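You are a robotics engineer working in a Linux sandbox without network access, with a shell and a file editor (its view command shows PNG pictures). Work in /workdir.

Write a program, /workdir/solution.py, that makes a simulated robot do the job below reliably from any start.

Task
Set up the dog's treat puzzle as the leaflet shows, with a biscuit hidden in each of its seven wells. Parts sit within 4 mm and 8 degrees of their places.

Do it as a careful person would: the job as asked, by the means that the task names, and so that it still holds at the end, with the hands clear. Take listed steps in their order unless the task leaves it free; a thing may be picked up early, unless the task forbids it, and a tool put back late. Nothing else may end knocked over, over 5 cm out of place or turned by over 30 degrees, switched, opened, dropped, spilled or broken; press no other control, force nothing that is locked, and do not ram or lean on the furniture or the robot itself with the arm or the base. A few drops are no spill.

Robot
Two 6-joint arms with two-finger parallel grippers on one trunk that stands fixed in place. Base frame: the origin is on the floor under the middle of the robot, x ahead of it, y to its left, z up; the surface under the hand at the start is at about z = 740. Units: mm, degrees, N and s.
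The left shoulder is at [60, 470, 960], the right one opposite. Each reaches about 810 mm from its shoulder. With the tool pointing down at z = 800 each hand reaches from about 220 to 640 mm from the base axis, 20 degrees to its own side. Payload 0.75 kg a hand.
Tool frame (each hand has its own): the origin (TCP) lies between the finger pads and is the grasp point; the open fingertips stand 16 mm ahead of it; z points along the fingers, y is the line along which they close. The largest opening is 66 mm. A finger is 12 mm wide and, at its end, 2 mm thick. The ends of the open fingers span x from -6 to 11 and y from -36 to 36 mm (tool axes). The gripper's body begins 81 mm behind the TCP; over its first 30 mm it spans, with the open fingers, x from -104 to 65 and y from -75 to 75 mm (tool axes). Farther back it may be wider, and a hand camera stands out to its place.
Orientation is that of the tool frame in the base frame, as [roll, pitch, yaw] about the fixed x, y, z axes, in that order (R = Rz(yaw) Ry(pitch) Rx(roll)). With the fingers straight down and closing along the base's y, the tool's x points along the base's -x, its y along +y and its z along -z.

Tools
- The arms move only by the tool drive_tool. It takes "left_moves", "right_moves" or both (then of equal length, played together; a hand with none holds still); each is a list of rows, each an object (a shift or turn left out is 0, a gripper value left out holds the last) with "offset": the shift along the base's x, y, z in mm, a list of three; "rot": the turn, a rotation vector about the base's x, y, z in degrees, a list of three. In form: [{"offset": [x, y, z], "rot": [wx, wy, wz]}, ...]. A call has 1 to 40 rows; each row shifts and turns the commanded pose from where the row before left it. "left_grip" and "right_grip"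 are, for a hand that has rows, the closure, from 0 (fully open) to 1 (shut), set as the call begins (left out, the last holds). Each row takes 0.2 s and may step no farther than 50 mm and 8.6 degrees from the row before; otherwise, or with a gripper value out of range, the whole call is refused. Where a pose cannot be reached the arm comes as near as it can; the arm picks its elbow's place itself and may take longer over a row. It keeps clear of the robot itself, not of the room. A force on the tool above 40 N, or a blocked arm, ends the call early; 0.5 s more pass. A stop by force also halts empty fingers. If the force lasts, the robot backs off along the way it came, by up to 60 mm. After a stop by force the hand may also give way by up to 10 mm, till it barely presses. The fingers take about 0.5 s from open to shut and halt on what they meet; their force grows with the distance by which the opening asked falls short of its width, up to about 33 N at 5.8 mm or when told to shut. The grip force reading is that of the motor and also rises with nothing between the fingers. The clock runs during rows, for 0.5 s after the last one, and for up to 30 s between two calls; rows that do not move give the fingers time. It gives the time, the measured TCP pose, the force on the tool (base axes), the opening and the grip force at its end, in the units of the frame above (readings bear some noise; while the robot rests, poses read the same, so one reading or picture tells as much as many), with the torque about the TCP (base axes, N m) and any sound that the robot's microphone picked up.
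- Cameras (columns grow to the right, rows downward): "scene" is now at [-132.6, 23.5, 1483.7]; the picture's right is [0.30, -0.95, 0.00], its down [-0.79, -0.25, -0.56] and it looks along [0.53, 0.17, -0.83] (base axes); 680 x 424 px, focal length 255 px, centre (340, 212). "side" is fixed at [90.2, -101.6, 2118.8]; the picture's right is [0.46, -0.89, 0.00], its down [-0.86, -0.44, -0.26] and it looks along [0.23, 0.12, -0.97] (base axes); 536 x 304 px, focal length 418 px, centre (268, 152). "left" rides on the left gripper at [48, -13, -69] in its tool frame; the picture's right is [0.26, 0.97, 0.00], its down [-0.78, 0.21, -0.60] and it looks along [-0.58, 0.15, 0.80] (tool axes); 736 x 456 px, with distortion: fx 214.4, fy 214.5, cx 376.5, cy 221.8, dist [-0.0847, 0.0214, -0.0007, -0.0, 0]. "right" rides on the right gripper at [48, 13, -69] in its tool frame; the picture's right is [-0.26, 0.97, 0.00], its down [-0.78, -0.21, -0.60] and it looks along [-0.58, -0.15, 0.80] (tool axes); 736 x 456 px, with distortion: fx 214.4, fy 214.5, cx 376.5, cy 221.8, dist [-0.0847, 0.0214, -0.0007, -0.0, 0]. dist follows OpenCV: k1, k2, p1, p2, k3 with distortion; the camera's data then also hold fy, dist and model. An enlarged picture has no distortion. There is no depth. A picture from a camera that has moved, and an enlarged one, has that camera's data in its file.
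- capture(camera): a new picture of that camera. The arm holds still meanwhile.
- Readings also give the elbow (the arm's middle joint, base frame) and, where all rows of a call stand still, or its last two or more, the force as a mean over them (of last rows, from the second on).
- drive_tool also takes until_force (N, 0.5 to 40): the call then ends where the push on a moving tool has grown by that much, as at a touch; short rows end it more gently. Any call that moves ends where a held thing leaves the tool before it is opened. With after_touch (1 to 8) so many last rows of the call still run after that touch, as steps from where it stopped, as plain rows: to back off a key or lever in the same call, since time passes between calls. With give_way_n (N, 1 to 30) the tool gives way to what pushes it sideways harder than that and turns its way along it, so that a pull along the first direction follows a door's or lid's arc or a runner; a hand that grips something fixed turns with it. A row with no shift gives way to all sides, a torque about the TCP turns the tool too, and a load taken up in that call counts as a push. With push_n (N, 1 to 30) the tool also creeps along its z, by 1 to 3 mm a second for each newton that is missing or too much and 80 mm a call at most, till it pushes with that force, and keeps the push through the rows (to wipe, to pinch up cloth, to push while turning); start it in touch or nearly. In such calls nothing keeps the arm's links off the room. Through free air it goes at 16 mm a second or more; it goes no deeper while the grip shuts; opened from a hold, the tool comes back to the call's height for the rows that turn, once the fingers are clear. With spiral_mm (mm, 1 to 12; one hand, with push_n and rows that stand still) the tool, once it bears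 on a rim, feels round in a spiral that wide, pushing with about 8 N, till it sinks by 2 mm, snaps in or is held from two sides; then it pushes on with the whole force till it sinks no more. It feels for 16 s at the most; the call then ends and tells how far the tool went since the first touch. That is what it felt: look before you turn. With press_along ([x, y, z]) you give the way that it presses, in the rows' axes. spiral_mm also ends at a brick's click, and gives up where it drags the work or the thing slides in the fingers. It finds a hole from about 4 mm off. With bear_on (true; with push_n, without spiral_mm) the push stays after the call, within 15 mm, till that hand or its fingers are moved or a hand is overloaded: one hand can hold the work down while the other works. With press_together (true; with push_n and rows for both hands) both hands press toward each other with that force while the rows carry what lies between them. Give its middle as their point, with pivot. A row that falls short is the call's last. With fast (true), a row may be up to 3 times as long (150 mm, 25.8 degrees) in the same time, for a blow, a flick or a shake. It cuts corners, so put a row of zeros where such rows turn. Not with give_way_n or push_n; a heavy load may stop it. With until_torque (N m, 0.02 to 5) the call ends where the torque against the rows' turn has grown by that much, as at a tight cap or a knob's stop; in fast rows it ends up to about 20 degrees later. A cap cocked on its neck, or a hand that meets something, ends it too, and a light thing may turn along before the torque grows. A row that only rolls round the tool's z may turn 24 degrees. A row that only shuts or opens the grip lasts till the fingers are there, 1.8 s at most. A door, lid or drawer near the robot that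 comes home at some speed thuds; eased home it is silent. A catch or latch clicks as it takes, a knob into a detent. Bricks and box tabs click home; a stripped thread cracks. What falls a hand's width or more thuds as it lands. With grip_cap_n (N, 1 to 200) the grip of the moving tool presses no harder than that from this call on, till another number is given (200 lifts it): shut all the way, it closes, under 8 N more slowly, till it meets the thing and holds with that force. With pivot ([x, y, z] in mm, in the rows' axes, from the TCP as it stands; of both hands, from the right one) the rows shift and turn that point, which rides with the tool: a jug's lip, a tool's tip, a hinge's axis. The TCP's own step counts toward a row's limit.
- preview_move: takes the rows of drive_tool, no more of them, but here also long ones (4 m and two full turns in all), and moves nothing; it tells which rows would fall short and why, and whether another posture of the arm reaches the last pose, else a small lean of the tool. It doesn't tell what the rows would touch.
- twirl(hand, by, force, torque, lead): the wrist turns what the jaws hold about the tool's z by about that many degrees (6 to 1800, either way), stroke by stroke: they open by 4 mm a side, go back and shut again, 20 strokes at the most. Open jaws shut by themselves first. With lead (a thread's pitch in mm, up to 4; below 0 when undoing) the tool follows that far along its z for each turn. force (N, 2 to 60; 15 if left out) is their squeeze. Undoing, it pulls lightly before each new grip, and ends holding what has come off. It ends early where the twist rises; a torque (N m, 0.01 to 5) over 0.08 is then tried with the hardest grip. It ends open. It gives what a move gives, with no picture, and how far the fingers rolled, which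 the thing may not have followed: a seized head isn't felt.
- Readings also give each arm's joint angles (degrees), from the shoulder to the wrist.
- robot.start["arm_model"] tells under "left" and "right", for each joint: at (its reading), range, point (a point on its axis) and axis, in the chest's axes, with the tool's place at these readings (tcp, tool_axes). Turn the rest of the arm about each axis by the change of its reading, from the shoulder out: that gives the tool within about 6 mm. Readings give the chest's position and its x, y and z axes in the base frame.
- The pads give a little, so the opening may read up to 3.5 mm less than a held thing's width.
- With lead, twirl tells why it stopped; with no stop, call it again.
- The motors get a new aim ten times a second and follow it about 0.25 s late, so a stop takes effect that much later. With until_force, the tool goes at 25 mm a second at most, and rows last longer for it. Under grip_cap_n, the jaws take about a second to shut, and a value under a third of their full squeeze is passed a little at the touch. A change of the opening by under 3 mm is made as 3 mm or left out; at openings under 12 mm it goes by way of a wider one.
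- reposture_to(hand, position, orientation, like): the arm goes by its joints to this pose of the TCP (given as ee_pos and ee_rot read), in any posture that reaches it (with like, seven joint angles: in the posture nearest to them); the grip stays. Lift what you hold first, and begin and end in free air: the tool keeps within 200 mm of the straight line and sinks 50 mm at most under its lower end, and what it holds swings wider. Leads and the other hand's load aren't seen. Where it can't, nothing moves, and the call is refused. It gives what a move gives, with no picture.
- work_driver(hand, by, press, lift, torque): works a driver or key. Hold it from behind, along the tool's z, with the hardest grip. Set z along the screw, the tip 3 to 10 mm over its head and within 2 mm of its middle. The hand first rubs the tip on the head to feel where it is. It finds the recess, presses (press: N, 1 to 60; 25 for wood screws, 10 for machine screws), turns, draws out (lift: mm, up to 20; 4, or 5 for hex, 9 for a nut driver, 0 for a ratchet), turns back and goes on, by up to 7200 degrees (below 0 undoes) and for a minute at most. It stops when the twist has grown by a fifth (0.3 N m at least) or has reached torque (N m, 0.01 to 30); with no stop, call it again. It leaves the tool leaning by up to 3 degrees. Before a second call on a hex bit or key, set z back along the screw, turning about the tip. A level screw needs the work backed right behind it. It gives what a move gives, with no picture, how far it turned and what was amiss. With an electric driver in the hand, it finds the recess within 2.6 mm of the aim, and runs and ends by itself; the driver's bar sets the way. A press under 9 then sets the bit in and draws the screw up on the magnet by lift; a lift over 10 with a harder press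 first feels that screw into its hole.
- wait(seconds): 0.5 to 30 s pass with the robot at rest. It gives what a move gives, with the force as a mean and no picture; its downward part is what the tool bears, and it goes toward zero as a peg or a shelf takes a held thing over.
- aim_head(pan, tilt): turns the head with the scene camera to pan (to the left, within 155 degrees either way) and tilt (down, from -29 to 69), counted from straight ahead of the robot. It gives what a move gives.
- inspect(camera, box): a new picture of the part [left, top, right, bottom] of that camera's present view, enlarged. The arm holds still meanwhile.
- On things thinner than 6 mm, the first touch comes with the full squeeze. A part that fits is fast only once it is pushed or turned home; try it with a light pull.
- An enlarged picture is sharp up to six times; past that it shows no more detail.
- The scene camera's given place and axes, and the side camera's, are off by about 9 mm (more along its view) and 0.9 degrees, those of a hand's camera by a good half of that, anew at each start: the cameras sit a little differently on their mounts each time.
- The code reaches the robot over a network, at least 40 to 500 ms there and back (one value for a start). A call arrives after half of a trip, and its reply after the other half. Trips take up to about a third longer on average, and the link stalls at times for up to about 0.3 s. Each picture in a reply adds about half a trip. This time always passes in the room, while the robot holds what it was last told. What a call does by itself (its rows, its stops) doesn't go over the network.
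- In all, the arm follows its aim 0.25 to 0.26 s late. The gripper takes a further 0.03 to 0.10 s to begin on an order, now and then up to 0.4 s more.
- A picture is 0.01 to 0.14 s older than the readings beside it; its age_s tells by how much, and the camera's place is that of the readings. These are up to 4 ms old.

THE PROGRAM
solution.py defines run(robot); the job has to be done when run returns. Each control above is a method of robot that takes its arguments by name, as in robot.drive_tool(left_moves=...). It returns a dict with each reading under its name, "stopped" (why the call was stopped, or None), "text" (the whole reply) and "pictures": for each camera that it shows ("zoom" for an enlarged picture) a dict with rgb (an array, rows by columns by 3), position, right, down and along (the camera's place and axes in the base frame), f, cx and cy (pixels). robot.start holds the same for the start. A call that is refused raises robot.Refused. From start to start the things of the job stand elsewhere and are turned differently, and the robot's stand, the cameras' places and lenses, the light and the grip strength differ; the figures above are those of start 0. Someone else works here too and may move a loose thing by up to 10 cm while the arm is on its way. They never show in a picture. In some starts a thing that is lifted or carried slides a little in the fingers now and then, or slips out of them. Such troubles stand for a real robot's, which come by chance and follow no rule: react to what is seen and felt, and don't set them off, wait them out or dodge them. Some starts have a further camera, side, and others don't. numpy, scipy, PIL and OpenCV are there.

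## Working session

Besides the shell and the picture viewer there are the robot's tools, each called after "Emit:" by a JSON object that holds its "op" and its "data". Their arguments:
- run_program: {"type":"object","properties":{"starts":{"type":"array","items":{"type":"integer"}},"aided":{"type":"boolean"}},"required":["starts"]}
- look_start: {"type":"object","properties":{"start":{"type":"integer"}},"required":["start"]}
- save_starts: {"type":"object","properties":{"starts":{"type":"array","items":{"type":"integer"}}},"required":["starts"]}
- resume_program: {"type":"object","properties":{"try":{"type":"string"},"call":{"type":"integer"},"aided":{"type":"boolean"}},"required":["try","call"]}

Start 0 reads:
time_s: 0.0
left_ee_pos: [271.5, 103.1, 1059.0]
left_ee_rot: [179.4, -0.4, 180.0]
left_wrist_force: [-0.3, 0.9, -0.3]
left_moment: [0.04, 0.01, 0.0]
left_finger_gap: 66.0
left_gripper_force: 0.2
left_joint angles: [60.0, 13.2, 0.0, 72.9, 0.0, 94.6, 60.0]
left_elbow: [122.8, 359.7, 1238.2]
right_ee_pos: [325.9, -139.2, 1043.2]
right_ee_rot: [-179.4, -0.4, -179.9]
right_wrist_force: [-0.8, -0.1, 0.7]
right_moment: [0.03, -0.01, 0.0]
right_finger_gap: 66.0
right_gripper_force: 0.0
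right_joint angles: [51.2, 13.3, 0.0, 75.8, 0.0, 91.7, 51.1]
right_elbow: [140.0, -370.9, 1237.9]
chest position: [0.1, 0.0, 960.2]
chest axes: [[1.0, 0.0, 0.0], [0.0, 1.0, 0.0], [0.0, 0.0, 1.0]]
head pan, tilt: [17.6, 56.1]
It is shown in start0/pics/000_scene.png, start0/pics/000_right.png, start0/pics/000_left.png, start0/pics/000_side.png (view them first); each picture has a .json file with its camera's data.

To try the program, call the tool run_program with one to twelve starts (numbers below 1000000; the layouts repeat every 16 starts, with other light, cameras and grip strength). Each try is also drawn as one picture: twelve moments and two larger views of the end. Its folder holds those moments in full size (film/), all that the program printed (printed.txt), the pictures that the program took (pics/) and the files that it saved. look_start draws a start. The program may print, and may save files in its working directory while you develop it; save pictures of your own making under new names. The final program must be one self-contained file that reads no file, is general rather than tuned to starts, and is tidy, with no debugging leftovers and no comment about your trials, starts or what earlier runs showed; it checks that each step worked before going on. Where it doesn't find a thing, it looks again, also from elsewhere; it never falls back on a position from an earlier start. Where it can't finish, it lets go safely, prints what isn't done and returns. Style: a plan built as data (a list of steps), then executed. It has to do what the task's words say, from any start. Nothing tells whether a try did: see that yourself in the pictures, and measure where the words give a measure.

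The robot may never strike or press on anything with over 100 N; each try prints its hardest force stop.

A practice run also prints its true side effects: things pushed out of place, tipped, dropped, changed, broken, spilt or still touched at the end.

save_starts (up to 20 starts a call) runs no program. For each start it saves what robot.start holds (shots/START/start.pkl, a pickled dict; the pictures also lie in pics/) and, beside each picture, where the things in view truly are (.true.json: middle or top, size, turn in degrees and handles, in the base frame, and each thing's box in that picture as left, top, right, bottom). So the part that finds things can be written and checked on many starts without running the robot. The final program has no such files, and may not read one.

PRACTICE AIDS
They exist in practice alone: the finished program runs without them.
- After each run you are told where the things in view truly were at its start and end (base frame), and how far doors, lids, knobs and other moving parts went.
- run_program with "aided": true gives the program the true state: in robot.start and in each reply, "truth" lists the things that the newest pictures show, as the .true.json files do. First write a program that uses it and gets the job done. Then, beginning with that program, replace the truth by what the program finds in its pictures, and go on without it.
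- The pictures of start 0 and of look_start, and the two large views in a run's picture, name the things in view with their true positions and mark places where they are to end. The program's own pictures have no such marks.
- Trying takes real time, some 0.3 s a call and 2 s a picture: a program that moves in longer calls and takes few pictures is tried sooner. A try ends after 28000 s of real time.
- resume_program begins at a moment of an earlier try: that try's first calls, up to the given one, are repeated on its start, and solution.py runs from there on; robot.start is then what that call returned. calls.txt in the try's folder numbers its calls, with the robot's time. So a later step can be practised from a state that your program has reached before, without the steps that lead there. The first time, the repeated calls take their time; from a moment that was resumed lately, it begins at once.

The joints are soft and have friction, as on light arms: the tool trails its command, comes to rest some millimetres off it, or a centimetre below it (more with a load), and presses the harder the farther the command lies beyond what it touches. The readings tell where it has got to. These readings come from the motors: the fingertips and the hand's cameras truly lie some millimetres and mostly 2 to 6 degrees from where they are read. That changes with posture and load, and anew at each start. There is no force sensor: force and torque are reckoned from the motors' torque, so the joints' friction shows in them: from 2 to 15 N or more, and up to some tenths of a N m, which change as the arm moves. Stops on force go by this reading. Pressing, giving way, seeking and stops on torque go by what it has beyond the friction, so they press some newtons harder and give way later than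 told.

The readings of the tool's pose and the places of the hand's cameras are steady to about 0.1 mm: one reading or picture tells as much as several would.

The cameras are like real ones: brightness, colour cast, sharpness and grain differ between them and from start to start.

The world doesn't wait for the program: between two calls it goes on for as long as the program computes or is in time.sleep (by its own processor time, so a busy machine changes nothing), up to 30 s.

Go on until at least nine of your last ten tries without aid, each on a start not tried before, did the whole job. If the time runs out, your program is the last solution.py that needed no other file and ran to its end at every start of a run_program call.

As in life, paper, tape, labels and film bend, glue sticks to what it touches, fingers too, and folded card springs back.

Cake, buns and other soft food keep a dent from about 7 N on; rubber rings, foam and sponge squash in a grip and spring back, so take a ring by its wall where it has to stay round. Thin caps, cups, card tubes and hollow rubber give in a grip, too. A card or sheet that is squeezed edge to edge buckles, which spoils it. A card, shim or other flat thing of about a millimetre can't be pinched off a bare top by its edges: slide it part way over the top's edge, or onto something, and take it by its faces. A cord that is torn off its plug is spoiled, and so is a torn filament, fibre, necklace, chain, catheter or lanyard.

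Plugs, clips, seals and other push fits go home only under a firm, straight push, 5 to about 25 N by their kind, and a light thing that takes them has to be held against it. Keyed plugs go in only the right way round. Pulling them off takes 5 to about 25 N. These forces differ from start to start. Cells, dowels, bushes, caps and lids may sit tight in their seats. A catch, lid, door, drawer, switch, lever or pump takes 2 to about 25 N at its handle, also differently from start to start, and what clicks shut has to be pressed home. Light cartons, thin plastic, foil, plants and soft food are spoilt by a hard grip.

```bash
cd /workdir; ls -laR . | head -50; cat start0/pics/*.json | head -150; nproc; free -g; python3 -c "import cv2, scipy, numpy; print(cv2.__version__, scipy.__version__, numpy.__version__)"
```

```text
.:
total 16
drwxr-xr-x  4 agent agent 4096 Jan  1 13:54 .
drwxr-xr-x 22 root  root  4096 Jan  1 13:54 ..
drwxr-xr-x  2 agent agent 4096 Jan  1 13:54 pics
drwxr-xr-x  3 agent agent 4096 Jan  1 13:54 start0

./pics:
total 8
drwxr-xr-x 2 agent agent 4096 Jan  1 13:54 .
drwxr-xr-x 4 agent agent 4096 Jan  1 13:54 ..

./start0:
total 12
drwxr-xr-x 3 agent agent 4096 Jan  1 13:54 .
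drwxr-xr-x 4 agent agent 4096 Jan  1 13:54 ..
drwxr-xr-x 2 agent agent 4096 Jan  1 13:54 pics

./start0/pics:
total 1832
drwxr-xr-x 2 agent agent   4096 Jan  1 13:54 .
drwxr-xr-x 3 agent agent   4096 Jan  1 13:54 ..
-rw-r--r-- 1 agent agent    270 Jan  1  1970 000_left.json
-rw-r--r-- 1 agent agent 533523 Jan  1  1970 000_left.png
-rw-r--r-- 1 agent agent    276 Jan  1  1970 000_right.json
-rw-r--r-- 1 agent agent 547372 Jan  1  1970 000_right.png
-rw-r--r-- 1 agent agent    196 Jan  1  1970 000_scene.json
-rw-r--r-- 1 agent agent 449141 Jan  1  1970 000_scene.png
-rw-r--r-- 1 agent agent    196 Jan  1  1970 000_side.json
-rw-r--r-- 1 agent agent 314280 Jan  1  1970 000_side.png
{"position": [223.3, 90.3, 1128.9], "right": [-0.2551, 0.9668, 0.012], "down": [0.7795, 0.1983, 0.5942], "along": [0.572, 0.1609, -0.8043], "f": 214.4, "cx": 376.5, "cy": 221.8, "fy": 214.5, "dist": [-0.0847, 0.0214, -0.0007, -0.0, 0], "model": "radial", "age_s": 0.038}{"position": [278.8, -125.9, 1112.7], "right": [0.2554, 0.9668, -0.0118], "down": [0.7805, -0.1989, 0.5926], "along": [0.5706, -0.1605, -0.8054], "f": 214.4, "cx": 376.5, "cy": 221.8, "fy": 214.5, "dist": [-0.0847, 0.0214, -0.0007, -0.0, 0], "model": "radial", "age_s": 0.043}{"position": [-132.6, 23.5, 1483.7], "right": [0.3016, -0.9534, 0.0], "down": [-0.7912, -0.2503, -0.5581], "along": [0.5321, 0.1683, -0.8298], "f": 255.3, "cx": 340.0, "cy": 212.0, "age_s": 0.043}{"position": [90.2, -101.6, 2118.8], "right": [0.4562, -0.8899, 0.0], "down": [-0.8597, -0.4408, -0.2581], "along": [0.2296, 0.1177, -0.9661], "f": 417.6, "cx": 268.0, "cy": 152.0, "age_s": 0.062}2
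               total        used        free      shared  buff/cache   available
Mem:               3           0           3           0           0           3
Swap:              0           0           0
4.12.0 1.16.1 2.3.5
```

View /workdir/start0/pics/000_scene.png

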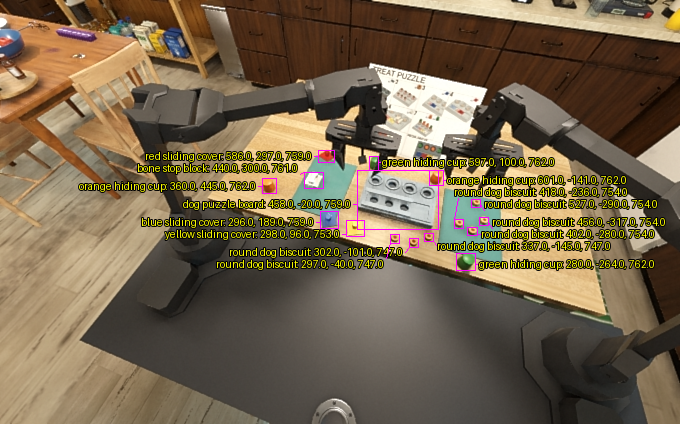

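View /workdir/start0/pics/000_right.png

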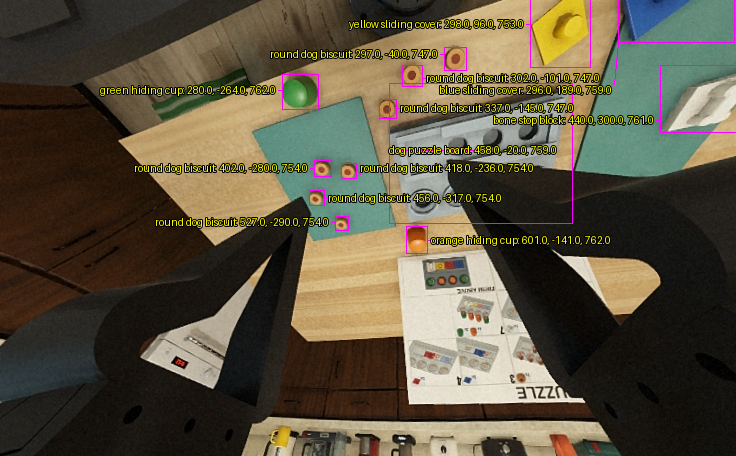

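View /workdir/start0/pics/000_left.png

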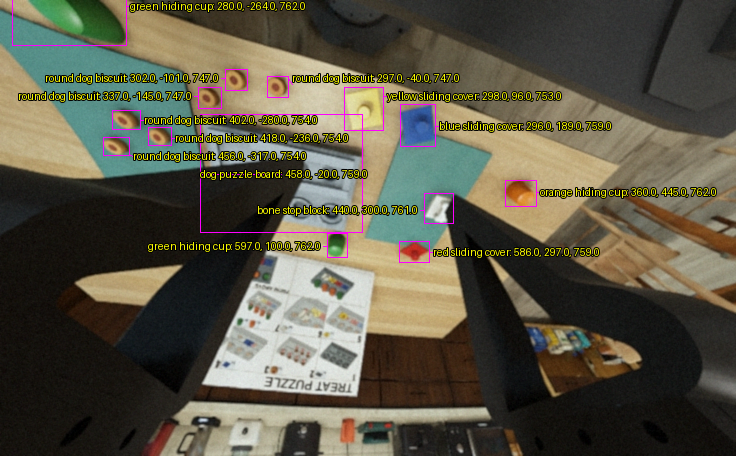

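View /workdir/start0/pics/000_side.png

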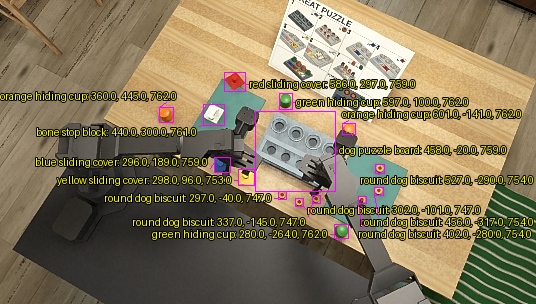

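Emit:
{"op": "save_starts", "data": {"starts": [0,1,2,3,4,5,6,7,8,9,10,11,12,13,14,15]}}

```text
shots/0: start.pkl, pics/000_scene.true.json, pics/000_right.true.json, pics/000_left.true.json, pics/000_side.true.json
shots/1: start.pkl, pics/000_scene.true.json, pics/000_right.true.json, pics/000_left.true.json, pics/000_side.true.json
shots/2: start.pkl, pics/000_scene.true.json, pics/000_right.true.json, pics/000_left.true.json, pics/000_side.true.json
shots/3: start.pkl, pics/000_scene.true.json, pics/000_right.true.json, pics/000_left.true.json, pics/000_side.true.json
shots/4: start.pkl, pics/000_scene.true.json, pics/000_right.true.json, pics/000_left.true.json, pics/000_side.true.json
shots/5: start.pkl, pics/000_scene.true.json, pics/000_right.true.json, pics/000_left.true.json, pics/000_side.true.json
shots/6: start.pkl, pics/000_scene.true.json, pics/000_right.true.json, pics/000_left.true.json, pics/000_side.true.json
shots/7: start.pkl, pics/000_scene.true.json, pics/000_right.true.json, pics/000_left.true.json, pics/000_side.true.json
shots/8: start.pkl, pics/000_scene.true.json, pics/000_right.true.json, pics/000_left.true.json, pics/000_side.true.json
shots/9: start.pkl, pics/000_scene.true.json, pics/000_right.true.json, pics/000_left.true.json, pics/000_side.true.json
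shots/10: start.pkl, pics/000_scene.true.json, pics/000_right.true.json, pics/000_left.true.json, pics/000_side.true.json
shots/11: start.pkl, pics/000_scene.true.json, pics/000_right.true.json, pics/000_left.true.json, pics/000_side.true.json
shots/12: start.pkl, pics/000_scene.true.json, pics/000_right.true.json, pics/000_left.true.json, pics/000_side.true.json
shots/13: start.pkl, pics/000_scene.true.json, pics/000_right.true.json, pics/000_left.true.json, pics/000_side.true.json
shots/14: start.pkl, pics/000_scene.true.json, pics/000_right.true.json, pics/000_left.true.json, pics/000_side.true.json
shots/15: start.pkl, pics/000_scene.true.json, pics/000_right.true.json, pics/000_left.true.json, pics/000_side.true.json
```

```bash
cd /workdir; ls -R shots/0; cat shots/0/pics/000_scene.true.json; python3 -c "
import pickle
d=pickle.load(open('shots/0/start.pkl','rb'))
for k,v in d.items():
    if k=='pictures':
        for c,p in v.items(): print(c,{a:(b if a!='rgb' else b.shape) for a,b in p.items()})
    else: print(k,':',v)
"
```

```text
shots/0:
pics
start.pkl

shots/0/pics:
000_left.json
000_left.png
000_left.true.json
000_right.json
000_right.png
000_right.true.json
000_scene.json
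000_scene.png
000_scene.true.json
000_side.json
000_side.png
000_side.true.json
{"time_s": 0.0, "things": [{"name": "dog puzzle board", "centre": [458.0, -20.0, 759.0], "size": [260.0, 176.0, 39.0], "yaw": -89.0, "tilt": 0, "foot_top_z": [740.0, 778.0], "box": [357, 170, 438, 229]}, {"name": "round dog biscuit", "centre": [302.0, -101.0, 747.0], "size": [26.0, 26.0, 15.0], "yaw": 102.0, "tilt": 0, "foot_top_z": [740.0, 755.0], "box": [409, 238, 418, 247]}, {"name": "round dog biscuit", "centre": [527.0, -290.0, 754.0], "size": [26.0, 26.0, 15.0], "yaw": -160.0, "tilt": 0, "foot_top_z": [747.0, 762.0], "box": [471, 199, 480, 207]}, {"name": "round dog biscuit", "centre": [297.0, -40.0, 747.0], "size": [26.0, 26.0, 15.0], "yaw": -101.0, "tilt": 0, "foot_top_z": [740.0, 755.0], "box": [390, 234, 399, 243]}, {"name": "round dog biscuit", "centre": [456.0, -317.0, 754.0], "size": [26.0, 26.0, 15.0], "yaw": -144.0, "tilt": 0, "foot_top_z": [747.0, 762.0], "box": [479, 217, 488, 225]}, {"name": "round dog biscuit", "centre": [402.0, -280.0, 754.0], "size": [26.0, 26.0, 15.0], "yaw": 90.0, "tilt": 0, "foot_top_z": [747.0, 762.0], "box": [467, 227, 477, 235]}, {"name": "round dog biscuit", "centre": [337.0, -145.0, 747.0], "size": [26.0, 26.0, 15.0], "yaw": -177.0, "tilt": 0, "foot_top_z": [740.0, 755.0], "box": [424, 233, 433, 241]}, {"name": "round dog biscuit", "centre": [418.0, -236.0, 754.0], "size": [26.0, 26.0, 15.0], "yaw": 137.0, "tilt": 0, "foot_top_z": [747.0, 762.0], "box": [454, 219, 463, 228]}, {"name": "blue sliding cover", "centre": [296.0, 189.0, 759.0], "size": [53.0, 56.0, 27.0], "yaw": 117.0, "tilt": 10, "foot_top_z": [740.0, 779.0], "handles": [[295.0, 189.0, 764.0]], "box": [320, 211, 338, 228]}, {"name": "red sliding cover", "centre": [586.0, 297.0, 759.0],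 "size": [53.0, 56.0, 27.0], "yaw": -25.0, "tilt": 9, "foot_top_z": [740.0, 778.0], "handles": [[587.0, 297.0, 763.0]], "box": [318, 150, 334, 162]}, {"name": "yellow sliding cover", "centre": [298.0, 96.0, 753.0], "size": [53.0, 56.0, 27.0], "yaw": 115.0, "tilt": 0, "foot_top_z": [740.0, 767.0], "handles": [[298.0, 96.0, 758.0]], "box": [346, 220, 364, 236]}, {"name": "bone stop block", "centre": [440.0, 300.0, 761.0], "size": [53.0, 56.0, 28.0], "yaw": -91.0, "tilt": 0, "foot_top_z": [747.0, 775.0], "box": [304, 172, 323, 188]}, {"name": "green hiding cup", "centre": [597.0, 100.0, 762.0], "size": [44.0, 44.0, 45.0], "yaw": -91.0, "tilt": 0, "foot_top_z": [740.0, 785.0], "box": [369, 156, 378, 170]}, {"name": "orange hiding cup", "centre": [360.0, 445.0, 762.0], "size": [44.0, 44.0, 45.0], "yaw": -4.0, "tilt": 0, "foot_top_z": [740.0, 785.0], "box": [262, 178, 276, 193]}, {"name": "orange hiding cup", "centre": [601.0, -141.0, 762.0], "size": [44.0, 44.0, 45.0], "yaw": -91.0, "tilt": 0, "foot_top_z": [740.0, 785.0], "box": [429, 170, 443, 185]}, {"name": "green hiding cup", "centre": [280.0, -264.0, 762.0], "size": [44.0, 44.0, 45.0], "yaw": 30.0, "tilt": 0, "foot_top_z": [740.0, 785.0], "box": [456, 253, 475, 270]}]}stopped : None
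text : time_s: 0.0
left_ee_pos: [271.5, 103.1, 1059.0]
left_ee_rot: [179.4, -0.4, 180.0]
left_wrist_force: [-0.3, 0.9, -0.3]
left_moment: [0.04, 0.01, 0.0]
left_finger_gap: 66.0
left_gripper_force: 0.2
left_joint angles: [60.0, 13.2, 0.0, 72.9, 0.0, 94.6, 60.0]
left_elbow: [122.8, 359.7, 1238.2]
right_ee_pos: [325.9, -139.2, 1043.2]
right_ee_rot: [-179.4, -0.4, -179.9]
right_wrist_force: [-0.8, -0.1, 0.7]
right_moment: [0.03, -0.01, 0.0]
right_finger_gap: 66.0
right_gripper_force: 0.0
right_joint angles: [51.2, 13.3, 0.0, 75.8, 0.0, 91.7, 51.1]
right_elbow: [140.0, -370.9, 1237.9]
chest position: [0.1, 0.0, 960.2]
chest axes: [[1.0, 0.0, 0.0], [0.0, 1.0, 0.0], [0.0, 0.0, 1.0]]
head pan, tilt: [17.6, 56.1]
time_s : 0.0
left_ee_pos : [271.5, 103.1, 1059.0]
left_ee_rot : [179.4, -0.4, 180.0]
left_wrist_force : [-0.3, 0.9, -0.3]
left_moment : [0.04, 0.01, 0.0]
left_finger_gap : 66.0
left_gripper_force : 0.2
left_joint angles : [60.0, 13.2, 0.0, 72.9, 0.0, 94.6, 60.0]
left_elbow : [122.8, 359.7, 1238.2]
right_ee_pos : [325.9, -139.2, 1043.2]
right_ee_rot : [-179.4, -0.4, -179.9]
right_wrist_force : [-0.8, -0.1, 0.7]
right_moment : [0.03, -0.01, 0.0]
right_finger_gap : 66.0
right_gripper_force : 0.0
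right_joint angles : [51.2, 13.3, 0.0, 75.8, 0.0, 91.7, 51.1]
right_elbow : [140.0, -370.9, 1237.9]
chest position : [0.1, 0.0, 960.2]
chest axes : [[1.0, 0.0, 0.0], [0.0, 1.0, 0.0], [0.0, 0.0, 1.0]]
head pan, tilt : [17.6, 56.1]
scene {'position': array([-132.6,   23.5, 1483.7]), 'right': array([ 0.3016, -0.9534,  0.    ]), 'down': array([-0.7912, -0.2503, -0.5581]), 'along': array([ 0.5321,  0.1683, -0.8298]), 'f': 255.3, 'cx': 340.0, 'cy': 212.0, 'age_s': 0.043, 'rgb': (424, 680, 3)}
right {'position': array([ 278.8, -125.9, 1112.7]), 'right': array([ 0.2554,  0.9668, -0.0118]), 'down': array([ 0.7805, -0.1989,  0.5926]), 'along': array([ 0.5706, -0.1605, -0.8054]), 'f': 214.4, 'cx': 376.5, 'cy': 221.8, 'fy': 214.5, 'dist': array([-0.0847,  0.0214, -0.0007, -0.    ,  0.    ]), 'model': 'radial', 'age_s': 0.043, 'rgb': (456, 736, 3)}
left {'position': array([ 223.3,   90.3, 1128.9]), 'right': array([-0.2551,  0.9668,  0.012 ]), 'down': array([0.7795, 0.1983, 0.5942]), 'along': array([ 0.572 ,  0.1609, -0.8043]), 'f': 214.4, 'cx': 376.5, 'cy': 221.8, 'fy': 214.5, 'dist': array([-0.0847,  0.0214, -0.0007, -0.    ,  0.    ]), 'model': 'radial', 'age_s': 0.038, 'rgb': (456, 736, 3)}
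side {'position': array([  90.2, -101.6, 2118.8]), 'right': array([ 0.4562, -0.8899,  0.    ]), 'down': array([-0.8597, -0.4408, -0.2581]), 'along': array([ 0.2296,  0.1177, -0.9661]), 'f': 417.6, 'cx': 268.0, 'cy': 152.0, 'age_s': 0.062, 'rgb': (304, 536, 3)}
arm_model : {'left': {'at': [60.04, 13.24, 0.01, 72.86, 0.04, 94.63, 60.02], 'range': [[-175.0, 175.0], [-104.0, 70.0], [0.0, 0.0], [2.0, 178.0], [-175.0, 175.0], [-105.0, 126.0], [-175.0, 175.0]], 'point': [[60.0, 470.0, -48.1], [60.0, 470.0, 0.0], [60.0, 470.0, 0.0], [123.3, 360.2, 278.4], [222.9, 187.4, 292.0], [272.7, 100.9, 298.8], [272.0, 102.0, 194.0]], 'axis': [[0.0, 0.0, -1.0], [0.8664, 0.4994, 0.0], [0.0, 0.0, 0.0], [0.8664, 0.4994, 0.0], [-0.4982, 0.8644, -0.068], [0.8664, 0.4993, -0.0007], [0.007, -0.0107, 0.9999]], 'slides': [False, False, False, False, False, False, False], 'tcp': [271.4, 103.1, 99.0], 'tool_axes': [[-1.0, -0.0004, 0.0062], [-0.0003, 0.9999, 0.0107], [-0.0062, 0.0107, -0.9999]]}, 'right': {'at': [51.22, 13.32, 0.0, 75.76, 0.01, 91.67, 51.09], 'range': [[-175.0, 175.0], [-104.0, 70.0], [0.0, 0.0], [2.0, 178.0], [-175.0, 175.0], [-105.0, 126.0], [-175.0, 175.0]], 'point': [[60.0, -470.0, -48.0], [60.0, -470.0, 0.0], [60.0, -470.0, 0.0], [139.6, -371.0, 278.2], [264.8, -215.1, 281.4], [327.5, -137.1, 283.0], [326.6, -138.2, 178.3]], 'axis': [[0.0, 0.0, 1.0], [-0.7795, 0.6264, 0.0], [0.0, 0.0, 0.0], [-0.7795, 0.6264, 0.0], [0.6263, 0.7794, 0.0161], [-0.7795, 0.6264, 0.0002], [-0.0084, -0.0101, -0.9999]], 'slides': [False, False, False, False, False, False, False], 'tcp': [325.9, -139.1, 83.3], 'tool_axes': [[-1.0, -0.0015, 0.0076], [-0.0016, 0.9999, -0.0101], [-0.0076, -0.0101, -0.9999]]}}
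```

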